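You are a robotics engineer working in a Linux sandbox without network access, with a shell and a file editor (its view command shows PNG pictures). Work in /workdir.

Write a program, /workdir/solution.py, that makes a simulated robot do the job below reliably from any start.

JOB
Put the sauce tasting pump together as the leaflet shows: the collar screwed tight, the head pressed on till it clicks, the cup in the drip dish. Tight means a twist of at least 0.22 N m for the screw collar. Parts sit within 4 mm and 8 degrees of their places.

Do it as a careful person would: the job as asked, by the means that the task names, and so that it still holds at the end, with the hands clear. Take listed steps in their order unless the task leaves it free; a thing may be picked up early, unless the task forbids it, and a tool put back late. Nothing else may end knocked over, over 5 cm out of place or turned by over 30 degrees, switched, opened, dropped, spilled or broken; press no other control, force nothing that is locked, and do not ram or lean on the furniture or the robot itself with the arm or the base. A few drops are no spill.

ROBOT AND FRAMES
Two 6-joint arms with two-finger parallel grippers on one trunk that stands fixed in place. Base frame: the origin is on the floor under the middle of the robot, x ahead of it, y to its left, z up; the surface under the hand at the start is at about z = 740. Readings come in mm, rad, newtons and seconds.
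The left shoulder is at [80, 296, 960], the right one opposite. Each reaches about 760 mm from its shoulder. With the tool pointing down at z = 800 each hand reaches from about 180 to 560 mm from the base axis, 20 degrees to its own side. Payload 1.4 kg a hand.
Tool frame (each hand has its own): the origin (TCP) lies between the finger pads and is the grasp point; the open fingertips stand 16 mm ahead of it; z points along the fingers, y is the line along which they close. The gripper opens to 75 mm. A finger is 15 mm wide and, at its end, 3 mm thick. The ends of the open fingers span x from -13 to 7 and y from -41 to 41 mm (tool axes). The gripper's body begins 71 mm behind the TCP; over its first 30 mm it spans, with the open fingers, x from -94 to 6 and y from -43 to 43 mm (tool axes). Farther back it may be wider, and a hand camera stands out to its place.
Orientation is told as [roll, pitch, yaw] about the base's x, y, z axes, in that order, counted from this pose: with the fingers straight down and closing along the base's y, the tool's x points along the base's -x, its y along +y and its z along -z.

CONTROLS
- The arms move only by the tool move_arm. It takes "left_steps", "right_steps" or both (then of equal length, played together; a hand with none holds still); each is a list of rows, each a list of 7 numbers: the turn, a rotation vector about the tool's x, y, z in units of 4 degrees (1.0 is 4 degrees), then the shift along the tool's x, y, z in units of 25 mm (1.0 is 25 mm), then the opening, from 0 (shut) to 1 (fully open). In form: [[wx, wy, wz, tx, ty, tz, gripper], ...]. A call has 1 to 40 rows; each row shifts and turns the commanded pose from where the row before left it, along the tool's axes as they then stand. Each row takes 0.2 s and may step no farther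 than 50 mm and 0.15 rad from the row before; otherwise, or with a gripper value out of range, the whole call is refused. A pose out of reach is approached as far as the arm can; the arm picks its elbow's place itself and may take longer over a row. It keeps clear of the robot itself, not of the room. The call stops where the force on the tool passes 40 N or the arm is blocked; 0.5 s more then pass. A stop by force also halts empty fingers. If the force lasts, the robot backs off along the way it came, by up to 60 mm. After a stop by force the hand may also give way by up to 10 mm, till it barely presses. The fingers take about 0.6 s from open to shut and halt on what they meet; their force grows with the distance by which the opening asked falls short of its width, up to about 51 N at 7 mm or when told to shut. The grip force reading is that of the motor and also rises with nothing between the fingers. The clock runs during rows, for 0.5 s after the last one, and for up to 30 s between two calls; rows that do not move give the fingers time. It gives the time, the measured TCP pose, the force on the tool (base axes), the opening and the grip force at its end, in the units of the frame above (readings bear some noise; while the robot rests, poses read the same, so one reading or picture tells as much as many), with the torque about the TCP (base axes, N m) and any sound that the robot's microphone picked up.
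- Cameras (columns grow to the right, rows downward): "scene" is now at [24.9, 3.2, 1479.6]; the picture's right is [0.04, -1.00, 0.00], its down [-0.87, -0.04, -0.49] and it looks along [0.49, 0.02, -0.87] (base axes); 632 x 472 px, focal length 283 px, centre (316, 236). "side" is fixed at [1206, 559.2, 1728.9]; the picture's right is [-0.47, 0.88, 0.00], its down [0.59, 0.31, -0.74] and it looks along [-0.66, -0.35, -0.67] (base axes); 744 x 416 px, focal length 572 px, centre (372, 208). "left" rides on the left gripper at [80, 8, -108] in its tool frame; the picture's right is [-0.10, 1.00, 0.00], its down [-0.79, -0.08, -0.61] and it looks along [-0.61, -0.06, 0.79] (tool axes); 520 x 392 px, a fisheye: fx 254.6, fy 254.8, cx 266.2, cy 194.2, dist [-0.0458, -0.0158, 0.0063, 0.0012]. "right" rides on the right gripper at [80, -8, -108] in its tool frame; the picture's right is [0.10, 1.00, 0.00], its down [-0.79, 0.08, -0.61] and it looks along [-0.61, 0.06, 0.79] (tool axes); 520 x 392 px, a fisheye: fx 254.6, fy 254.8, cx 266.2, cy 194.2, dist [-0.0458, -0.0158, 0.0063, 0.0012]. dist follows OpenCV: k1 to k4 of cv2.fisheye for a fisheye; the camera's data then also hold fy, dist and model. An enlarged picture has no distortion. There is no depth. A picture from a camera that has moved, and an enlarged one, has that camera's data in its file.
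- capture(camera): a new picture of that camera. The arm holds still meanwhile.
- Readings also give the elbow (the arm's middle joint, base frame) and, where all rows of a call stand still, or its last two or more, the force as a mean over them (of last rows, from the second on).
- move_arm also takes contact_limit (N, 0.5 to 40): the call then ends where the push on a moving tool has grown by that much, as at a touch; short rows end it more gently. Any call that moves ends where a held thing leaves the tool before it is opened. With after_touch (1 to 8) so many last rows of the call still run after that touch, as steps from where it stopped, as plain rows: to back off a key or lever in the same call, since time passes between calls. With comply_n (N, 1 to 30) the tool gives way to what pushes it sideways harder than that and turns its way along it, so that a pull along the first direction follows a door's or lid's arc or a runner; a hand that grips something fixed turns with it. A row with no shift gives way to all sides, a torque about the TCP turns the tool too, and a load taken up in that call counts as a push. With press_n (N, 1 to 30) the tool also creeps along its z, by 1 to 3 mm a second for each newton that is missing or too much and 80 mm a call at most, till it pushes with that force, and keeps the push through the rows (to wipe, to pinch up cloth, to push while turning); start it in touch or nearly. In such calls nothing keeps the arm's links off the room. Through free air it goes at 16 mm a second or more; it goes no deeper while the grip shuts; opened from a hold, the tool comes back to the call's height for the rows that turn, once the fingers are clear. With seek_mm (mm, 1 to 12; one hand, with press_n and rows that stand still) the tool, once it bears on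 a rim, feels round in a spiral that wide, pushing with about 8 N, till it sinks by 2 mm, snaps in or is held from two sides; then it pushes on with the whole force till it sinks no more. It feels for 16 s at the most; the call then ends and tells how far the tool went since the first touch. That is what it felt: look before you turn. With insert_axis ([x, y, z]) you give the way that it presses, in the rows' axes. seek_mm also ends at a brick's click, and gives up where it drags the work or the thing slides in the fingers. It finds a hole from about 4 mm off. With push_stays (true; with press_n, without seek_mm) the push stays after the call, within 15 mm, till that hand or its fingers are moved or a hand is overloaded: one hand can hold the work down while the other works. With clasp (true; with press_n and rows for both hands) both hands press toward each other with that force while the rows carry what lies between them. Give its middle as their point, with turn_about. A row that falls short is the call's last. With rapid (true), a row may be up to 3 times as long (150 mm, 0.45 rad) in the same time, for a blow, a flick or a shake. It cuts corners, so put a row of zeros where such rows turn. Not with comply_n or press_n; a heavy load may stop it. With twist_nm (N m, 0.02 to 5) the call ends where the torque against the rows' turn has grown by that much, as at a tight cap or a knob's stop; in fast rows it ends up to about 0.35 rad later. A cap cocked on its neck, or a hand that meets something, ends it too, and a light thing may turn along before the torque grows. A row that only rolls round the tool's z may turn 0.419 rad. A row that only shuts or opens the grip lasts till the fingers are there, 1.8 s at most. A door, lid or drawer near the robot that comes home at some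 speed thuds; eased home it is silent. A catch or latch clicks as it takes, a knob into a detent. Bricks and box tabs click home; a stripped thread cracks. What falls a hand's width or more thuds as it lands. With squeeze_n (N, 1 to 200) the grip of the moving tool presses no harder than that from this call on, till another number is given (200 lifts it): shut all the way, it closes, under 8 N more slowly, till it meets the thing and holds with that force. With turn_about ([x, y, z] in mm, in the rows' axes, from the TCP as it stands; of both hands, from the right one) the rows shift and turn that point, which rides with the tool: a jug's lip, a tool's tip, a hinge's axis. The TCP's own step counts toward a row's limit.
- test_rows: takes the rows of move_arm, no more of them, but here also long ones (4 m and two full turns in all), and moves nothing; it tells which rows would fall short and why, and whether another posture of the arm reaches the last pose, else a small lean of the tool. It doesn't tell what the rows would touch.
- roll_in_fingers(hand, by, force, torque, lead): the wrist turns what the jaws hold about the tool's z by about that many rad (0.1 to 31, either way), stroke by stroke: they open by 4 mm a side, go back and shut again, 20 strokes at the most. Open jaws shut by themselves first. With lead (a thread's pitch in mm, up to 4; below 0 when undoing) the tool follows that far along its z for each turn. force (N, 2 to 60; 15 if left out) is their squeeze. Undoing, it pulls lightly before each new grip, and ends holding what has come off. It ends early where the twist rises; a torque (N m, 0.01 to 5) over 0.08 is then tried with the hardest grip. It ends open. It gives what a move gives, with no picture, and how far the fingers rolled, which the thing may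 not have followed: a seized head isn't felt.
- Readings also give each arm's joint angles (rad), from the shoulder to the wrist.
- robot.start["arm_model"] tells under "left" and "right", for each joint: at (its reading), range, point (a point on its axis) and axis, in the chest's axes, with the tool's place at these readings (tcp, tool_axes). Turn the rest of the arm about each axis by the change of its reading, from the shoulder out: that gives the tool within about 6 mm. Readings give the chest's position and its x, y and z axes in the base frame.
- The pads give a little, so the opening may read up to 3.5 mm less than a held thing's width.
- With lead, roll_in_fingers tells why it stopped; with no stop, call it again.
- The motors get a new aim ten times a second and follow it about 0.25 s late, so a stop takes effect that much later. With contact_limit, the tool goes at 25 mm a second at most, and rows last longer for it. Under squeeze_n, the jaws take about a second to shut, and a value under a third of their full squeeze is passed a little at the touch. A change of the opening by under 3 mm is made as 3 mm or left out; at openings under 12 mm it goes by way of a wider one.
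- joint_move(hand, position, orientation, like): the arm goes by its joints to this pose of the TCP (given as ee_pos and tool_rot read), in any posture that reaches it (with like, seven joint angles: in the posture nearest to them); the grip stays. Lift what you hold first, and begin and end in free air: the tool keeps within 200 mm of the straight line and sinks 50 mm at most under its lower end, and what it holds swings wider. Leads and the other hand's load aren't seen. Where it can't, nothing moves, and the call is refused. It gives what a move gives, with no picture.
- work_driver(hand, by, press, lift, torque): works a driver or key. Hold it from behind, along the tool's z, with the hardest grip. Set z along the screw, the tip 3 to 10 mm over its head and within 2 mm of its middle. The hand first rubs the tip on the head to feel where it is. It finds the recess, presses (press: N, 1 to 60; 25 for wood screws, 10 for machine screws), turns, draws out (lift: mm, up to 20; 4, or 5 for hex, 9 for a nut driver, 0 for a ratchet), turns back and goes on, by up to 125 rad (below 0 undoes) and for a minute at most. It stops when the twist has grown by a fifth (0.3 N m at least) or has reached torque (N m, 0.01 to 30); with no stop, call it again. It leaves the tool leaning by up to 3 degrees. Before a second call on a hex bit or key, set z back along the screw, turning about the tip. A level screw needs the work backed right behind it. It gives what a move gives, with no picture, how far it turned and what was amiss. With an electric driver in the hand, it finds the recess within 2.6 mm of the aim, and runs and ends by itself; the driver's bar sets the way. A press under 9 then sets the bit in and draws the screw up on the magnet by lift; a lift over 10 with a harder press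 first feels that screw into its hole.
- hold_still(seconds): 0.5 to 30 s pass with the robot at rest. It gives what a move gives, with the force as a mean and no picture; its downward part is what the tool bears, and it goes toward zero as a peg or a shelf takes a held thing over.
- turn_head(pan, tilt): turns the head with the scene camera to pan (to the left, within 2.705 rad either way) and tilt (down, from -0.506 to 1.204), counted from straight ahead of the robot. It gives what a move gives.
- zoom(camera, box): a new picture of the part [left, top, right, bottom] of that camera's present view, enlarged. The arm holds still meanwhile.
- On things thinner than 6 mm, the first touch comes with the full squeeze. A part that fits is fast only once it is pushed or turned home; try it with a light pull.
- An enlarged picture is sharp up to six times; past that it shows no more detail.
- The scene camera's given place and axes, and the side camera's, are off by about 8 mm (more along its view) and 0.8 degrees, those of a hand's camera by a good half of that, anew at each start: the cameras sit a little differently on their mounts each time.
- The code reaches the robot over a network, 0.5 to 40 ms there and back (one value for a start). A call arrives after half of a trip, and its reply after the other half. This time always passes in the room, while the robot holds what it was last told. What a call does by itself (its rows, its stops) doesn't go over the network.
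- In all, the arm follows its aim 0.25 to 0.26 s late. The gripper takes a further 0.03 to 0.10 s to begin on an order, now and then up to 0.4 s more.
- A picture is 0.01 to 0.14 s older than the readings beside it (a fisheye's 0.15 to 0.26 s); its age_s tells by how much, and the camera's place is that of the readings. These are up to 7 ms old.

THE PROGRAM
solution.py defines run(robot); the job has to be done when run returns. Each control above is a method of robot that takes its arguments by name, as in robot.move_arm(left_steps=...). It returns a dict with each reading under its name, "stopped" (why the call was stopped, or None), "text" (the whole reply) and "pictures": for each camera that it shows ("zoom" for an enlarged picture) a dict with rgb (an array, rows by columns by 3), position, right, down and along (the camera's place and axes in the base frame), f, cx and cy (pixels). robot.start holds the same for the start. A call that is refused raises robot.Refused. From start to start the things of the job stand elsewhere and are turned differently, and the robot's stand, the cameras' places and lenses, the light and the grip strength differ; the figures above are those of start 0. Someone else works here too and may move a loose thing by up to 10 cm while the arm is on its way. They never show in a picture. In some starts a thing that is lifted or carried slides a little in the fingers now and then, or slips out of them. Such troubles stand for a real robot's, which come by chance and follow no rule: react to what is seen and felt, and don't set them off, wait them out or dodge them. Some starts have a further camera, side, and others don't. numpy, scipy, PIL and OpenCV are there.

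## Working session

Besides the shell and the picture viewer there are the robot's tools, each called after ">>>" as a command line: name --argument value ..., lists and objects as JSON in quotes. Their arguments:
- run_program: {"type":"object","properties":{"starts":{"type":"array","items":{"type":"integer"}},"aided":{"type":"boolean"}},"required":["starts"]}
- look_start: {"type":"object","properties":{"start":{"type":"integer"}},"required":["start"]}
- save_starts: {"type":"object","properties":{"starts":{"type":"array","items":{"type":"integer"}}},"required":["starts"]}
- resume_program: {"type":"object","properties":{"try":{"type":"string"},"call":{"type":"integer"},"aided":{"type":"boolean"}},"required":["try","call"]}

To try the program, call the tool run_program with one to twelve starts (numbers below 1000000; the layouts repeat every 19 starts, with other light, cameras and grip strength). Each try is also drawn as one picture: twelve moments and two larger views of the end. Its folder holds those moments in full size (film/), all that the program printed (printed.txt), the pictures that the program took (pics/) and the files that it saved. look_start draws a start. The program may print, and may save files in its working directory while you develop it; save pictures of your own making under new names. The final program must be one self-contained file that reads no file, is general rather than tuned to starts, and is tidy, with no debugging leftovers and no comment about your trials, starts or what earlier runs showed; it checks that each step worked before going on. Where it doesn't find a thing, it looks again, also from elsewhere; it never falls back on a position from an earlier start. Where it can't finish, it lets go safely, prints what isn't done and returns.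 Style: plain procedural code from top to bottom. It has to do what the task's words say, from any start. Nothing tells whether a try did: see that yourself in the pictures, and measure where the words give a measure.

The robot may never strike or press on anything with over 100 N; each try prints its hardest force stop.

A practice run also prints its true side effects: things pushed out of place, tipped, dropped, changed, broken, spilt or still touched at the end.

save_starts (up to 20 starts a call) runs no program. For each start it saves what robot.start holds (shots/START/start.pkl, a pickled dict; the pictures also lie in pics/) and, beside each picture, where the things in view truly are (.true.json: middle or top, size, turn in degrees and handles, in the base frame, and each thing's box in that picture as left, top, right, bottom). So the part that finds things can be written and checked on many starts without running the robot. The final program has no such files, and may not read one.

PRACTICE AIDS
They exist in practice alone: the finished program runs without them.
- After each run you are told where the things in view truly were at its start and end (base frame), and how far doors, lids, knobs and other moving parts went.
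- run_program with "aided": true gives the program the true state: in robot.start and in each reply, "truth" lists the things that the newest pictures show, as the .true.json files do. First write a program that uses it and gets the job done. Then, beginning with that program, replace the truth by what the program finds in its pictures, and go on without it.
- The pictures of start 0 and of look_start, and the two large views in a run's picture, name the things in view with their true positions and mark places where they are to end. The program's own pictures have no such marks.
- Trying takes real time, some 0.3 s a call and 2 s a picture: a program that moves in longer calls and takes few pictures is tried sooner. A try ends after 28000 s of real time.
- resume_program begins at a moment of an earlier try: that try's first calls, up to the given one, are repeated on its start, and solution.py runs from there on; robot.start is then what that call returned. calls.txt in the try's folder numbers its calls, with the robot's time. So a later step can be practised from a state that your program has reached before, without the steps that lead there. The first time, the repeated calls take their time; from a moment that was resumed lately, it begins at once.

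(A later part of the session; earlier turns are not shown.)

```bash
cd /workdir && ls bak | tail -3 && mkdir -p bak/047 && cp -r src/* bak/047/ && cat build.sh final.sh && wc -l src/*.py && ls runs | tail -5
```

```text
044
045
046
cd /workdir/src; cat [a-x]_*.py z_debug.py $1 > ../solution.py
cd /workdir; python - <<'P'
import glob,re,ast
parts=[open(f).read().strip("\n") for f in sorted(glob.glob("src/[a-x]_*.py"))]
lines=[l for l in "\n\n\n".join(parts).split("\n") if not re.match(r"\s*(note\(|report\(|TRACE\.)",l)]
text="\n".join(lines)+"\n"
ast.parse(text)
for w in ("note(","report(","TRACE","traceback"): assert w not in text,w
open("solution.py","w").write(text)
print(len(lines),"lines; longest",max(map(len,lines)))
P
python -m pyflakes solution.py 2>/dev/null
   249 src/a_geom.py
    55 src/b_shapes.py
   193 src/c_vision.py
   181 src/d_arm.py
    96 src/e_clear.py
   195 src/f_move.py
   127 src/g_look.py
   319 src/h_find.py
   229 src/h_plan.py
   356 src/i_hand.py
   102 src/j_screw.py
   176 src/k_job.py
     1 src/y_all.py
    34 src/y_cup.py
    21 src/y_dev.py
    16 src/y_dev2.py
    24 src/y_drop.py
    43 src/y_dropcup.py
    13 src/y_grip.py
     7 src/y_lose.py
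    20 src/y_probe.py
     6 src/y_recollar.py
     1 src/y_stop.py
     7 src/y_str.py
    11 src/y_survey.py
    21 src/y_tip.py
     5 src/y_trace.py
    73 src/z_debug.py
  2581 total
058_start20
058_start39
059_start192
060_start192
061_start192
```

```bash
cd /workdir && tail -80 runs/061_start192/out.txt | cut -c1-220; cat src/j_screw.py
```

```text
      #121 l jar q0.09 sh0.55 s2 d[ 0.1 -0.   0.3][ 2.2  2.2 -0.5]
      #121 r collar q0.60 sh1.00 s0 d[ 0.  -0.   0.3][0.6 0.4 0.2]
      #121 l collar q0.53 sh0.61 s0 d[-0.1 -0.   0.2][-0.1 -0.4 -0.9]
    TROUBLE the collar cannot be lined up with the jar
      #122 r collar q0.60 sh1.00 s0 d[0.  0.1 0.1][-0.3 -0.2 -0.1]
    goal cost 6194488.57
    goal cost 16820.76
    goal cost 22223.97
    TROUBLE the collar cannot be put down
      #123 r collar q0.60 sh1.00 s0 d[-0.2 -0.2 -2.8][-0.2 -0.1 -0. ]
    goal cost 0.06
      #124 r collar q0.58 sh1.00 s0 d[-0.   0.   0.2][ 0.  0. -0.]
    goal cost 0.06
      #126 r piston q0.21 sh0.88 s9 d[ 2.4  1.7 -0.4][ 4.6 -4.9  4.8]
      #126 r piston q0.08 sh0.46 s7 d[ 2.7  0.9 -0.3][ 3.1 -8.4 -1. ]
      #126 r barrel q0.16 sh0.57 s0 d[-0.1  0.1  0.1][-0.7 -0.1 -0.8]
      #126 r jar q0.11 sh0.26 s8 d[ 0.4 -0.3  0.4][-0.7  6.1  3.7]
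      #126 l piston q0.15 sh0.75 s4 d[-1.3  1.8  0.2][ 4.8  2.8 -0.4]
      #126 l piston q0.20 sh0.69 s9 d[-3.1 -0.   0.3][ 5.5  7.3 -3.4]
      #126 l barrel q0.02 sh0.57 s0 d[ 0. -0.  0.][0.6 0.2 0.1]
      #126 l jar q0.05 sh0.48 s0 d[-0.   0.1 -0.1][-1.3 -0.7  0.1]
      #126 r collar q0.63 sh1.00 s0 d[ 0. -0.  0.][0.7 0.4 0.2]
      #126 l collar q0.58 sh0.61 s0 d[-0.1  0.   0.1][-0.8 -0.4 -1.3]
    TROUBLE the collar cannot be lined up with the jar
      #127 r collar q0.59 sh1.00 s0 d[-0.   0.1  0.2][-0.2 -0.2 -0.1]
    goal cost 0.06
      #128 r collar q0.60 sh0.98 s0 d[-0. -0. -0.][-0.1 -0.1 -0. ]
    goal cost 0.06
      #130 r piston q0.26 sh0.51 s11 d[ 4.8  1.8 -0.3][ 1.4 -7.1 -6.5]
      #130 r piston q0.18 sh0.90 s6 d[ 0.9  1.1 -0.3][ 4.9 -4.4  4.3]
      #130 r barrel q0.14 sh0.58 s1 d[-0.1  0.2  0.1][-1.5  0.1 -1.5]
      #130 r jar q0.13 sh0.27 s11 d[ 0.4 -0.3  0.5][-1.   7.4  3.9]
      #130 l piston q0.12 sh0.75 s3 d[ 1.6 -3.  -0.2][-4.4 -2.5  0.1]
      #130 l piston q0.11 sh0.76 s6 d[ 2.3 -3.4 -0.2][-7.2 -4.4  0.4]
      #130 l barrel q0.02 sh0.56 s0 d[ 0. -0.  0.][ 0.2  0.3 -0.1]
      #130 l jar q0.12 sh0.34 s1 d[-0.   0.1 -0.1][-2.2  0.4 -1. ]
      #130 r collar q0.63 sh1.00 s0 d[ 0.1 -0.1 -0.3][0.7 0.4 0.2]
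      #130 l collar q0.59 sh0.59 s0 d[-0.  -0.1 -0.2][-0.8 -0.  -0.7]
    TROUBLE the collar cannot be lined up with the jar
      #131 r collar q0.59 sh1.00 s0 d[-0.1  0.1 -0.5][-0.3 -0.2 -0.1]
    goal cost 6117823.67
    goal cost 10846.19
    goal cost 23382.06
    TROUBLE the collar cannot be put down
      #132 r collar q0.61 sh1.00 s0 d[ 0.  -0.2 -0.5][-0.3 -0.2  0. ]
    FAILED Traceback (most recent call last):
  File "solution.py", line 2134, in insist
    return step(*arguments)
  File "solution.py", line 2206, in install
    make_room(name)
    ~~~~~~~~~^^^^^^
  File "solution.py", line 2166, in make_room
    put_aside(name)
    ~~~~~~~~~^^^^^^
  File "solution.py", line 2147, in put_aside
    raise Trouble(f"the {name} cannot be put down")
<run_path>.Trouble: the collar cannot be put down

During handling of the above exception, another exception occurred:

Traceback (most recent call last):
  File "solution.py", line 2263, in run
    insist(step, *arguments)
    ~~~~~~^^^^^^^^^^^^^^^^^^
  File "solution.py", line 2365, in insist
    try: real_insist(step,*arguments)
         ~~~~~~~~~~~^^^^^^^^^^^^^^^^^
  File "solution.py", line 2134, in insist
    return step(*arguments)
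  File "solution.py", line 2354, in again
    real_insist(install,"collar")
    ~~~~~~~~~~~^^^^^^^^^^^^^^^^^^
  File "solution.py", line 2139, in insist
    raise GivenUp(trouble)
<run_path>.GivenUp: the collar cannot be put down

    goal cost 5173247.42
    goal cost 12257.85
    goal cost 604.4
== 99 end at call 1946 t 2106
# ---------------------------------------------------------------- screwing the collar down

SCREWED_DOWN = 93.7
TIGHT = 0.42
WRIST_STIFFNESS = 0.17


def best_stroke():
    """A hand and its poses about the collar, a degree apart, for the longest easy clockwise stroke."""
    best, collar = Record(score=-np.inf), shift(*spot(pose_of("collar")))
    for hand in SIDE:
        for tilt in np.arange(-45, 60, 7.5):
            grasps = spin("z", -np.arange(360) * DEG) @ shift(z=9) @ spin("y", tilt * DEG) @ DOWN @ shift(4, 0, -8)
            easy = awkwardness(hand, collar @ grasps[::5], (-4, 20), 72, obstacles()) < 0.8
            runs = [np.cumprod(np.roll(easy, -k)).sum() for k in range(len(easy))]
            length = min(5 * max(runs) - 5, 180)
            if length > 30 and length - 1.5 * abs(tilt) > best.score:
                grasps = np.roll(grasps, -5 * np.argmax(runs), 0)[:length + 1]
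                best = Record(score=length - 1.5 * abs(tilt), hand=hand, grasps=grasps)
    if best.score == -np.inf:
        raise Trouble("no hand can turn the collar")
    return best.hand, best.grasps


def follow(hand, tools):
    play(hand, links(hand, as_read(hand, solve_joints(hand, tools)))[-1])


def twist(hand):
    """The clockwise twist on the tool in N m, by the torque reading and by the give of the wrist."""
    return np.array([state.reply[hand + "_wrist_torque"][2], -WRIST_STIFFNESS * lag(hand)[2] / DEG])


def thread_left():
    return spot(pose_of("collar"))[2] - seat_of("jar")[2, 3] - SCREWED_DOWN


def turn_stroke(hand, tools, idle):
    """Turns the held collar through these poses. Returns True once the twist is TIGHT over that of idle turning.

    A twist that stays not far short of that counts too: the stand has then begun to slide round.
    """
    done, step, strained = 0, 5, 0
    while done < len(tools) - 1:
        ahead = np.arange(done, min(done + step, len(tools) - 1), 6) + 6
        ahead = np.minimum(ahead, min(done + step, len(tools) - 1))
        follow(hand, tools[ahead])
        done, extra = ahead[-1], twist(hand) - np.median(idle, 0)
        TRACE.append(f"{done}:{extra[0]:.2f}/{extra[1]:.2f}")
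        strained = strained + 1 if extra.mean() > 0.75 * TIGHT else 0
        if strained > 4 or (extra.mean() > TIGHT and extra.min() > 0.8 * TIGHT):
            return True
        if state.width[hand] < 48.5:
            raise Trouble("the fingers slid off the collar")
        if extra.mean() < 0.12:
            idle.append(twist(hand))
        step = 2 if extra.mean() > 0.12 else 30 if thread_left() > 3 else 6
    return False


def follow_stand():
    """Sees whether the twist has shifted the stand, and if so takes what is fitted to have gone with it."""
    park()
    before = pose_of("stand")
    recognise(photograph("scene", middle_of("stand"), 160), "stand", spread(0, 4, 3, 0))
    if norm(motion_between(before, pose_of("stand")) * [80, 80, 80, 1, 1, 1]) > 4:
        for name in state.fitted:
            assume(name, shift(z=pose_of(name)[2, 3] - seat_of(name)[2, 3]) @ seat_of(name), spread(1, 2, 1.5, 0.5))


def screw_collar():
    """Turns the collar down stroke by stroke till it is tight."""
    hand, grasps = best_stroke()
    idle = [np.full(2, 0.08)]
    travel(OTHER[hand], PARKED)
    set_fingers(hand, 75)
    travel(hand, solve_joints(hand, shift(*spot(pose_of("collar"), z=20)) @ grasps[0]), 15)
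    for _ in range(1600 // len(grasps)):
        reach(hand, shift(*spot(pose_of("collar"))) @ grasps[0], 1.5)
        view = photograph(hand, spot(pose_of("collar")), 60)
        recognise(view, "jar", spread(0.2, 1, 0.5, 0.05))
        if not (recognise(view, "collar", spread(0.3, 0.1, 0.7, 1.2)) or recognise(view, "collar", spread(3, 0.1, 3, 3))):
            raise Trouble("the collar is not on the jar")
        tools = shift(*spot(pose_of("collar"))) @ grasps
        reach(hand, tools[0])
        set_fingers(hand, 0, 40)
        TRACE.clear()
        tight = turn_stroke(hand, shift(z=-3) @ tools, idle)
        note("left", thread_left(), " ".join(TRACE[-12:]))
        relax(hand)
        set_fingers(hand, 75)
        if tight:
            withdraw(hand, 50)
            follow_stand()
            for name in ("jar", "barrel", "piston", "collar"):
                loosen(name, nudge_allowance(name, 1.5))
            if not inspect("collar", "piston") or thread_left() > 3:
                raise Trouble("the collar binds before it is down")
            note("thread left", thread_left())
            return
        follow(hand, tools[::-6])
    raise Trouble("the collar does not get tight")
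```

```bash
cd /workdir && grep -n "met something" -B25 runs/061_start192/out.txt | cut -c1-200 | head -70; cat src/f_move.py
```

```text
161-      #57 r barrel q0.00 sh0.00 s0 d[0. 0. 0.][0. 0. 0.]
162-      #57 r piston q0.72 sh0.39 s0 d[-0.1 -0.1  0. ][ 0.1 -0.  -0. ]
163-      #58 l jar q0.33 sh0.47 s0 d[-0.1  0.  -0.1][-0.5 -1.1  0.1]
164-      #58 l collar q0.69 sh0.94 s0 d[-0.5  0.  -0.1][-0.8 -0.5  0.2]
165-      #59 r jar q0.32 sh0.48 s2 d[ 0.2 -0.1 -0. ][ 2.5 -1.3  0.3]
166-      #59 r collar q0.68 sh0.93 s2 d[-0.2 -0.3 -0.2][ 2.6 -1.  -0. ]
167-    in seat [ 0.33 -0.15 74.92 -1.7  -0.97 -0.71]
168-      #60 l jar q0.37 sh0.52 s1 d[0.3 0.4 0.3][ 0.3  0.4 -0.9]
169-      #60 l collar q0.55 sh0.94 s1 d[-0.2 -0.1  0.1][-0.3  0.8  0.8]
170-    left 9.26 5:-0.02/0.00 35:0.00/0.00 65:0.01/0.02 95:0.01/0.05 125:0.03/0.05 155:-0.11/0.03 180:-0.03/0.02
171-      #61 l jar q0.38 sh0.52 s4 d[-0.   0.9 -1.5][-0.1 -0.6 -0.1]
172-      #61 l collar q0.53 sh0.94 s0 d[-0.2 -0.1  0. ][-0.1  0.2 -0.8]
173-    left 8.67 5:0.00/-0.03 35:0.03/-0.01 65:-0.01/0.00 95:-0.01/0.05 125:0.00/-0.01 155:0.00/0.02 180:-0.03/0.06
174-      #62 l jar q0.31 sh0.52 s2 d[-0.2  0.5 -0.9][ 0.1 -0.4  0.4]
175-      #62 l collar q0.49 sh0.94 s1 d[0.  0.2 0.1][ 0.2  0.2 -1.6]
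176-    left 7.6 5:-0.01/-0.01 35:-0.04/0.04 65:0.02/0.00 95:-0.02/0.03 125:0.03/-0.01 155:0.01/0.01 180:-0.01/0.03
177-      #63 l jar q0.50 sh0.51 s4 d[-0.1  0.8 -1.2][0.2 1.  0.1]
178-      #63 l collar q0.51 sh0.93 s2 d[-0.   0.1 -0. ][ 0.1 -0.4 -2.3]
179-    left 5.78 5:0.02/0.02 35:0.06/0.02 65:-0.03/0.05 95:0.01/-0.01 125:0.03/-0.00 155:-0.05/0.01 180:-0.06/0.02
180-      #64 l jar q0.45 sh0.49 s1 d[-0.   0.5 -0.3][-0.3  1.  -0.5]
181-      #64 l collar q0.51 sh0.93 s1 d[-0.1 -0.1  0. ][-0.   0.5 -1.4]
182-    left 4.83 5:0.04/0.03 35:-0.02/0.04 65:0.03/-0.01 95:-0.01/0.03 125:0.02/-0.01 155:0.01/0.01 180:-0.06/0.05
183-      #65 l jar q0.51 sh0.51 s1 d[ 0.3  0.3 -0.3][-0.1 -0.7 -0.4]
184-      #65 l collar q0.49 sh0.93 s1 d[-0.1 -0.3  0.1][ 0.1  0.3 -1.7]
185-    left 3.52 5:-0.08/0.09 35:0.00/0.02 65:0.02/-0.02 95:0.00/0.03 125:0.02/0.01 155:0.01/-0.01 180:-0.01/0.06
186:    TROUBLE the left hand met something
# ---------------------------------------------------------------- moving
# state.aim holds the pose each arm was last told. The soft joints trail it, the more the harder the tool presses.
# In free air they trail it only by their sag, which keeps the reckoning of the aim from drifting.

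FREE_LAG = 1.2 * UP


def take_reply(reply):
    state.reply = reply
    state.clicked |= "head" in state.held and "snap" in reply["text"].partition("heard:")[2]
    for hand in SIDE:
        joints = solve_joints(hand, reading(hand))
        shake_play(hand, joints - state.joints.get(hand, joints))
        state.joints[hand], state.width[hand] = joints, reply[hand + "_opening"]
        if reply["stopped"] or f"{hand} hand out of reach" in reply["text"] or hand not in state.aim:
            state.aim[hand] = reading(hand)


def command(name, **arguments):
    try:
        take_reply(getattr(state.robot, name)(**arguments))
    except state.robot.Refused as refusal:
        raise Trouble(f"the robot refused a call: {refusal}")


def play(hand, aims, **options):
    """Leads an arm's aim through these poses."""
    for first in range(0, len(aims), 40):
        poses = np.array([state.aim[hand], *aims[first:first + 40]])
        steps = inv(poses[:-1]) @ poses[1:]
        turns = Rotation.from_matrix(steps[:, :3, :3]).as_rotvec() / (4 * DEG)
        rows = np.column_stack([turns, steps[:, :3, 3] / 25, np.full(len(steps), state.grip[hand])])
        command("move_arm", **{hand + "_steps": rows.tolist()}, **options)
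        if state.reply["stopped"] or f"{hand} hand out of reach" in state.reply["text"]:
            raise Trouble(f"the {hand} arm was stopped: {state.reply['stopped'] or 'it cannot get there'}")
        state.aim[hand] = poses[-1]


def lag(hand):
    return motion_between(reading(hand), state.aim[hand])


def eased(count):
    """Shares of a move after each of its rows, starting and ending gently."""
    pace = np.minimum(np.minimum(np.arange(count), np.arange(count)[::-1]) + 1, 3)
    return np.cumsum(pace) / pace.sum()


def sweep(hand, goal):
    """Goes to these true joint angles along a straight line in joint space."""
    start, end = solve_joints(hand, state.aim[hand]), as_read(hand, goal)
    if start[2] == 0:
        start = state.joints[hand]
    poses = links(hand, np.linspace(start, end, 21))[-1]
    pace = np.abs([norm(motion_between(A, B).reshape(2, 3), axis=1) for A, B in zip(poses, poses[1:])]).max(0)
    count = int(20 * max(pace[0] / 0.13, pace[1] / 38)) + 3
    play(hand, links(hand, start + eased(count)[:, None] * (end - start))[-1])
    state.aim[hand] = shift(*(FREE_LAG - lag(hand)[3:]) / 2) @ state.aim[hand]


def way_to(hand, T):
    """The change of the reading that brings the tool to T."""
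    q = solve_joints(hand, T)
    if joint_slack(hand, q) < -0.005:
        raise Trouble(f"a place is out of the {hand} arm's reach")
    return motion_between(reading(hand), links(hand, as_read(hand, q))[-1])


def shove(hand, motion, pace=12.0):
    """Moves the aim along a straight line, by up to pace mm a row."""
    count = int(max(norm(motion[3:]) / pace, norm(motion[:3]) / 0.1) * 1.3) + 1
    play(hand, [nudged(state.aim[hand], motion * share) for share in eased(count)])


def relax(hand):
    """Takes the push out of the arm, though not the little that keeps it from sagging."""
    shove(hand, np.r_[0, 0, 0, np.clip(lag(hand)[5], 0, 7) * UP] - lag(hand))


def reach(hand, T, within_mm=0.7):
    """Takes the tool straight to T and takes up what the soft joints leave."""
    for _ in range(10):
        motion = way_to(hand, T)
        if norm(motion[3:]) < within_mm and norm(motion[:3]) < within_mm * DEG:
            break
        shove(hand, motion)
        if norm(lag(hand)[3:]) > 12:
            relax(hand)
            raise Trouble(f"the {hand} hand met something")


def lower(hand, T, step=3.0, press=7.0):
    """Takes the tool down to T, or till it trails its aim by press mm. Returns the height that is still missing.

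    The steps are the shorter the farther the tool has strayed from its line.
    """
    while True:
        left = spot(tool_now(hand))[2] - T[2, 3]
        if left < 0.5 or -lag(hand)[5] > press:
            return left
        astray = norm((spot(tool_now(hand)) - spot(T))[:2])
        motion = way_to(hand, shift(z=left - min(step / np.clip(astray, 1, 3), left + 0.5)) @ T)
        motion[:5] *= 0.7
        motion[3:5] = np.clip(motion[3:5] + lag(hand)[3:5], -6, 6) - lag(hand)[3:5]
        shove(hand, motion)


def withdraw(hand, distance):
    """Backs the hand out in the plane of its fingers, along the way that gets it clearest."""
    tool, count = tool_now(hand), 120
    slants, tips = rng.normal(0, 0.3, (2, count)) * rng.random(count)
    slants += rng.choice([0, 0.5, 1], count) * np.arctan2(tool[2, 0], -tool[2, 2])
    shares = np.linspace(0, 1, 9)[:, None] * rng.choice([1, 1, 0.6, 0.35], count)
    ways = (tool @ shift(distance * shares * np.sin(slants), 0, -distance * shares * np.cos(slants))
            @ spin("y", tips * shares ** 2))
    q = solve_joints(hand, ways)
    gaps = clearance(hand, q, riding_balls(hand), obstacles())
    score = gaps[-1] + 10 * np.minimum(gaps.min(0) - gaps[0], 0) - 10 * np.abs(tips)
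    best = np.argmax(score + 1000 * np.minimum(joint_slack(hand, q[1:]).min(0) - 0.02, 0))
    play(hand, links(hand, as_read(hand, q[1:, best]))[-1])


def rise(hand, height):
    """Lifts the tool by this much, or as far as the arm can."""
    poses = shift(z=np.linspace(0, height, 8)) @ tool_now(hand)
    reachable = joint_slack(hand, solve_joints(hand, poses)) > 0
    shove(hand, way_to(hand, poses[max(np.cumprod(reachable).sum() - 1, 0)]) - lag(hand), 10)


def way_out(hand, q, balls, boxes, margin):
    """Joint angles that lead from q, step by step, to where the arm is clear by the margin."""
    way, gap = [q], clearance(hand, q, balls, boxes)
    for _ in range(6):
        if gap < margin:
            motions = rng.normal(0, [0.12] * 3 + [35] * 3, (200, 6))
            ends = solve_joints(hand, np.array([nudged(links(hand, way[-1])[-1], motion) for motion in motions]))
            ends = ends[(joint_slack(hand, ends) > 0.05) & (norm(ends - way[-1], axis=1) < 0.8)]
            gaps = clearance(hand, np.linspace(way[-1], np.vstack([ends, way[-1]]), 11)[1:], balls, boxes)
            best = np.argmax(np.minimum(gaps[-1], margin + 5) + 0.3 * gaps.mean(0) + 8 * np.minimum(gaps.min(0) - gap, 0))
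            if best < len(ends):
                way, gap = way + [ends[best]], gaps[-1, best]
    return way


def route(hand, goal, margin=30.0):
    """Joint angles to pass through, clear of everything known: the shortest way over random stations."""
    balls, boxes = riding_balls(hand), obstacles()
    for count, scatter, margin in ((0, 0, margin), (120, 0.25, margin), (200, 0.5, margin), (250, 0.8, 15), (250, 0.4, 12)):
        out, back = (way_out(hand, q, balls, boxes, margin) if count else [q] for q in (joints_now(hand), goal))
        ends = np.array([out[-1], back[-1]])
        extra = ends[0] + rng.random((count, 1)) * (ends[1] - ends[0]) + rng.normal(0, scatter, (count, 6))
        extra = np.vstack([extra, PARKED])
        nodes = np.vstack([ends, extra[(joint_slack(hand, extra) > 0.05) & (clearance(hand, extra, balls, boxes) > margin)]])
        end_gaps, weights = clearance(hand, ends, balls, boxes), [1.5, 1.5, 1.2, 0.8, 0.6, 0.4]
        lengths, cleared = cdist(nodes * weights, nodes * weights) + 0.1, set()
        for _ in range(1 + count):
            before = shortest_path(lengths, indices=1, return_predecessors=True)[1]
            if before[0] < 0:
                break
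            way = [0]
            while way[-1] != 1:
                way.append(before[way[-1]])
            legs = [leg for leg in zip(way, way[1:]) if leg not in cleared]
            if not legs:
                return [*out[1:], *nodes[way[1:-1]], *back[::-1]]
            a, b = legs[0]
            line = np.linspace(nodes[a], nodes[b], int(lengths[a, b] / 0.05) + 3)
            from_ends = cdist(spot(links(hand, line)[-1]), spot(links(hand, ends)[-1]))
            needed = np.minimum(margin, (np.minimum(end_gaps, 0.6 * end_gaps) - 1 + 0.15 * from_ends).min(1))
            if (clearance(hand, line, balls, boxes) > needed).all() and (joint_slack(hand, line[3:-3]) > -0.05).all():
                cleared.add((a, b))
            else:
                lengths[a, b] = lengths[b, a] = 0
    raise NoWay(f"there is no clear way for the {hand} arm")


def travel(hand, goal, margin=30.0):
    if np.abs(joints_now(hand) - goal).max() > 0.03:
        for station in route(hand, goal, margin):
            sweep(hand, station)


def park():
    for hand in sorted(SIDE, key=lambda hand: -tool_now(hand)[2, 3]):
        travel(hand, PARKED)


def set_fingers(hand, opening, squeeze=200):
    """Opens the fingers to so many mm, or shuts them with a squeeze of so many newtons."""
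    state.grip[hand], state.squeezing[hand] = min(opening / 75, 1.0), squeeze < 200
    with suppress(Trouble):
        return play(hand, [state.aim[hand]] * 3, squeeze_n=squeeze)
    play(hand, [state.aim[hand]] * 3, squeeze_n=squeeze)
```

```bash
cd /workdir && sed -n 1520,1545p runs/061_start192/calls.txt | cut -c1-260; cat src/y_dev.py src/z_debug.py
```

```text
1520 1608.0 s move_arm
1521 1608.8 s move_arm
1522 1609.5 s move_arm
1523 1611.4 s move_arm
1524 1612.1 s move_arm
1525 1613.7 s move_arm
1526 1615.2 s move_arm
1527 1616.7 s move_arm
1528 1618.2 s move_arm
1529 1619.8 s move_arm
1530 1621.3 s move_arm
1531 1622.0 s move_arm
1532 1623.3 s move_arm
1533 1630.0 s move_arm
1534 1631.0 s move_arm
1535 1632.0 s move_arm
1536 1632.9 s move_arm
1537 1635.2 s move_arm
1538 1636.0 s move_arm
1539 1638.8 s move_arm
1540 1641.0 s move_arm
1541 1642.0 s hold_still
1542 1642.0 s zoom
1543 1646.4 s move_arm
1544 1647.4 s hold_still
1545 1647.4 s zoom
real_run, real_insist, ALL = run, insist, list(STEPS)
DEPTH=[0]
def insist(step,*arguments):
    if DEPTH[0]: out("    nested",step.__name__,arguments); print("    nested",step.__name__,arguments); return real_insist(step,*arguments)
    k=[i for i,s in enumerate(ALL) if s[1] is step and tuple(s[2:])==arguments and i>=state.at][0]; state.at=k+1
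    mark(f"{k} {ALL[k][0]}")
    DEPTH[0]=1
    try: real_insist(step,*arguments)
    finally:
        DEPTH[0]=0
        if k==0 and "stand" in state.known: against_truth()
        elif arguments: out("    truth",{n:(t["centre"],t["tilt"],t["yaw"]) for n,t in state.robot.truth.items() if n in(arguments[0],SEATS[arguments[0]].on)})
        save()
def run(robot):
    global begin
    robot=Spy(robot); t0=time.time(); state.at=0
    if robot.start["t"]>0:
        state.at=first=int(resume(robot).split()[0]); state.at=first; STEPS[:first]=[]; begin=lambda robot:None
    try: real_run(robot)
    except Exception: print("CRASH",traceback.format_exc()[-400:])
    mark("99 end"); save(); print("calls",robot.calls,"pics",len(LOG),"real",round(time.time()-t0),"cpu",round(time.process_time()))
import pickle, time, traceback
np.set_printoptions(precision=2, suppress=True, linewidth=170)
LOG = []
NAMES = {"square pump jar": "jar", "pump barrel": "barrel", "valve ball": "ball", "pump spring": "spring", "pump piston": "piston",
         "screw collar": "collar", "pump head": "head", "drip dish": "dish", "tasting cup": "cup", "pump stand": "stand",
         "drying board": "board", "pump leaflet": "leaflet"}
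def truth_pose(t):
    n = NAMES[t["name"]]; c = np.array(t["centre"]); yaw = t["yaw"] * DEG; tilt = t["tilt"] * DEG
    if n == "stand": return shift(c[0], c[1], 740) @ spin("z", yaw + 90 * DEG) @ shift(33)
    if n == "board": return shift(c[0], c[1], 740) @ spin("z", yaw + 90 * DEG)
    if n == "leaflet": return shift(c[0], c[1], 740) @ spin("z", yaw + 90 * DEG) @ shift(-92)
    if n == "ball": return shift(*c)
    if n == "head": return shift(*c) @ spin("z", yaw - 90 * DEG) @ shift(-28.3, 0, -16)
    if tilt > 0.8: return shift(*c) @ spin("z", yaw - 90 * DEG) @ spin("y", tilt) @ shift(z=-t["size"][2] / 2)
    return shift(*c) @ spin("z", yaw) @ shift(z=-t["size"][2] / 2)
def draw(view, items, scale=1, gamma=0.8):
    im = cv2.resize((255 * (view.rgb / 255.) ** gamma).astype(np.uint8), None, fx=scale, fy=scale, interpolation=cv2.INTER_CUBIC)
    for name, T, *col in items:
        for u in project(view, carry(T, visible_edges(view, name, T)[0])):
            cv2.circle(im, tuple(int(round(((a + .5) * scale - .5) * 16)) for a in u), 13, col[0] if col else (255, 0, 255), -1, cv2.LINE_AA, 4)
    return im
import copy
def snapshot():
    d={k:copy.deepcopy(v) for k,v in vars(state).items() if k not in("robot","reply","lenses","hold")}; d["hold"]=Record(**{**vars(getattr(state,"hold",Record())),"grasps":None})
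    d["reply"]={a:b for a,b in state.reply.items() if a not in("pictures","truth")}; d["doubt"]=d["doubt"].astype(np.float64)
    return d
def restore(d):
    state.squeezing={h:False for h in SIDE}; state.clicked=False; state.strokes=0; state.rest={}; state.mistaken=[]; state.last_seen={}; state.fallen=set()
    for k,v in d.items(): setattr(state,k,copy.deepcopy(v))
VERBOSE=True
def report(view,name,T,cov,fit):
    m=motion_between(T,fit.T); m[3:]=spot(fit.T,*MIDDLES.get(name,(0,0,0)))-spot(T,*MIDDLES.get(name,(0,0,0)))
    if LOG: LOG[-1].setdefault("fits",[]).append((name,T,fit.T,fit.quality))
    if VERBOSE: out(f"      #{len(LOG)-1} {view.camera[0]} {name} q{fit.quality:.2f} sh{fit.share:.2f} s{surprise(T,cov,fit.T):.0f} d{np.round(m[:3]/DEG,1)}{np.round(m[3:],1)}")
class Spy:
    def __init__(self, robot): self.r = robot; self.start = robot.start; self.Refused = robot.Refused; self.calls = 0; self.truth = {NAMES[t['name']]: t for t in robot.start.get('truth', []) if t['name'] in NAMES}
    def __getattr__(self, name):
        def f(**k):
            r = getattr(self.r, name)(**k); self.calls += 1
            for t in r.get("truth", []):
                if t["name"] in NAMES: self.truth[NAMES[t["name"]]] = t
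            if name == "zoom":
                p = r["pictures"]["zoom"]
                LOG.append(dict(camera=k["camera"], call=self.calls, pic={a: b for a, b in p.items() if a != "rgb"}, truth=r.get("truth"), state=snapshot()))
            elif r.get("stopped") or "out of reach" in r["text"] or "heard" in r["text"]:
                out("   !!", self.calls, name, r.get("stopped"), [l for l in r["text"].split("\n") if "reach" in l or "heard" in l])
            return r
        return f
MARKS=[]
OUT=[]
def out(*a): OUT.append(" ".join(map(str,a)))
def note(*a):
    if a[0] in("TROUBLE",): print("   ",state.robot.calls if hasattr(state,"robot") else "",*a)
    out("   ",*[round(float(x),2) if isinstance(x,(float,np.floating)) else x for x in a])
def mark(label):
    MARKS.append(dict(label=label,call=state.robot.calls,t=state.reply["t"],state=snapshot(),lenses={c:{**l,"rgb":np.zeros(l["rgb"].shape[:2]+(0,))} for c,l in state.lenses.items()},truth=dict(state.robot.truth)))
    out(f"== {label} at call {state.robot.calls} t {state.reply['t']:.0f}")
def resume(robot):
    import glob
    for f in sorted(glob.glob("/workdir/runs/*/marks.pkl"))[::-1]:
        for m in pickle.load(open(f,"rb")):
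            if abs(m["t"]-robot.start["t"])<1.5 and norm(np.subtract(m["state"]["reply"]["left_ee_pos"],robot.start["left_ee_pos"]))<1.5 and norm(np.subtract(m["state"]["reply"]["right_ee_pos"],robot.start["right_ee_pos"]))<1.5:
                restore(m["state"]); state.robot=robot; state.lenses=m["lenses"]; robot.calls=m["call"]; robot.truth={**m["truth"],**robot.truth}; take_reply(dict(robot.start,stopped=None))
                out("resumed",f,m["label"]); return m["label"]
    raise SystemExit(f"no mark for t={robot.start['t']}")
def save():
    open("out.txt","w").write("\n".join(OUT)+"\n"); pickle.dump(LOG, open("log.pkl", "wb")); pickle.dump(MARKS, open("marks.pkl", "wb"))
def against_truth():
    out("   off truth:",{n:np.round(middle_of(n)-spot(truth_pose(t),*MIDDLES[n])).tolist() for n,t in state.robot.truth.items() if n in state.known and n!="leaflet"})
def resume_log(robot, run):
    l=[l for l in pickle.load(open(f"/workdir/runs/{run}/log.pkl","rb")) if l["state"]["reply"]["t"]<=robot.start["t"]+.01][-1]
    restore(l["state"]); state.robot=robot; state.lenses=pickle.load(open("/workdir/runs/018_start0/marks.pkl","rb"))[0]["lenses"]; state.aim={}; take_reply(dict(robot.start,stopped=None))
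TRACE=[]
```

```bash
cd /workdir && sh final.sh && cp solution.py bak/final_047.py
```

```text
2262 lines; longest 136
```

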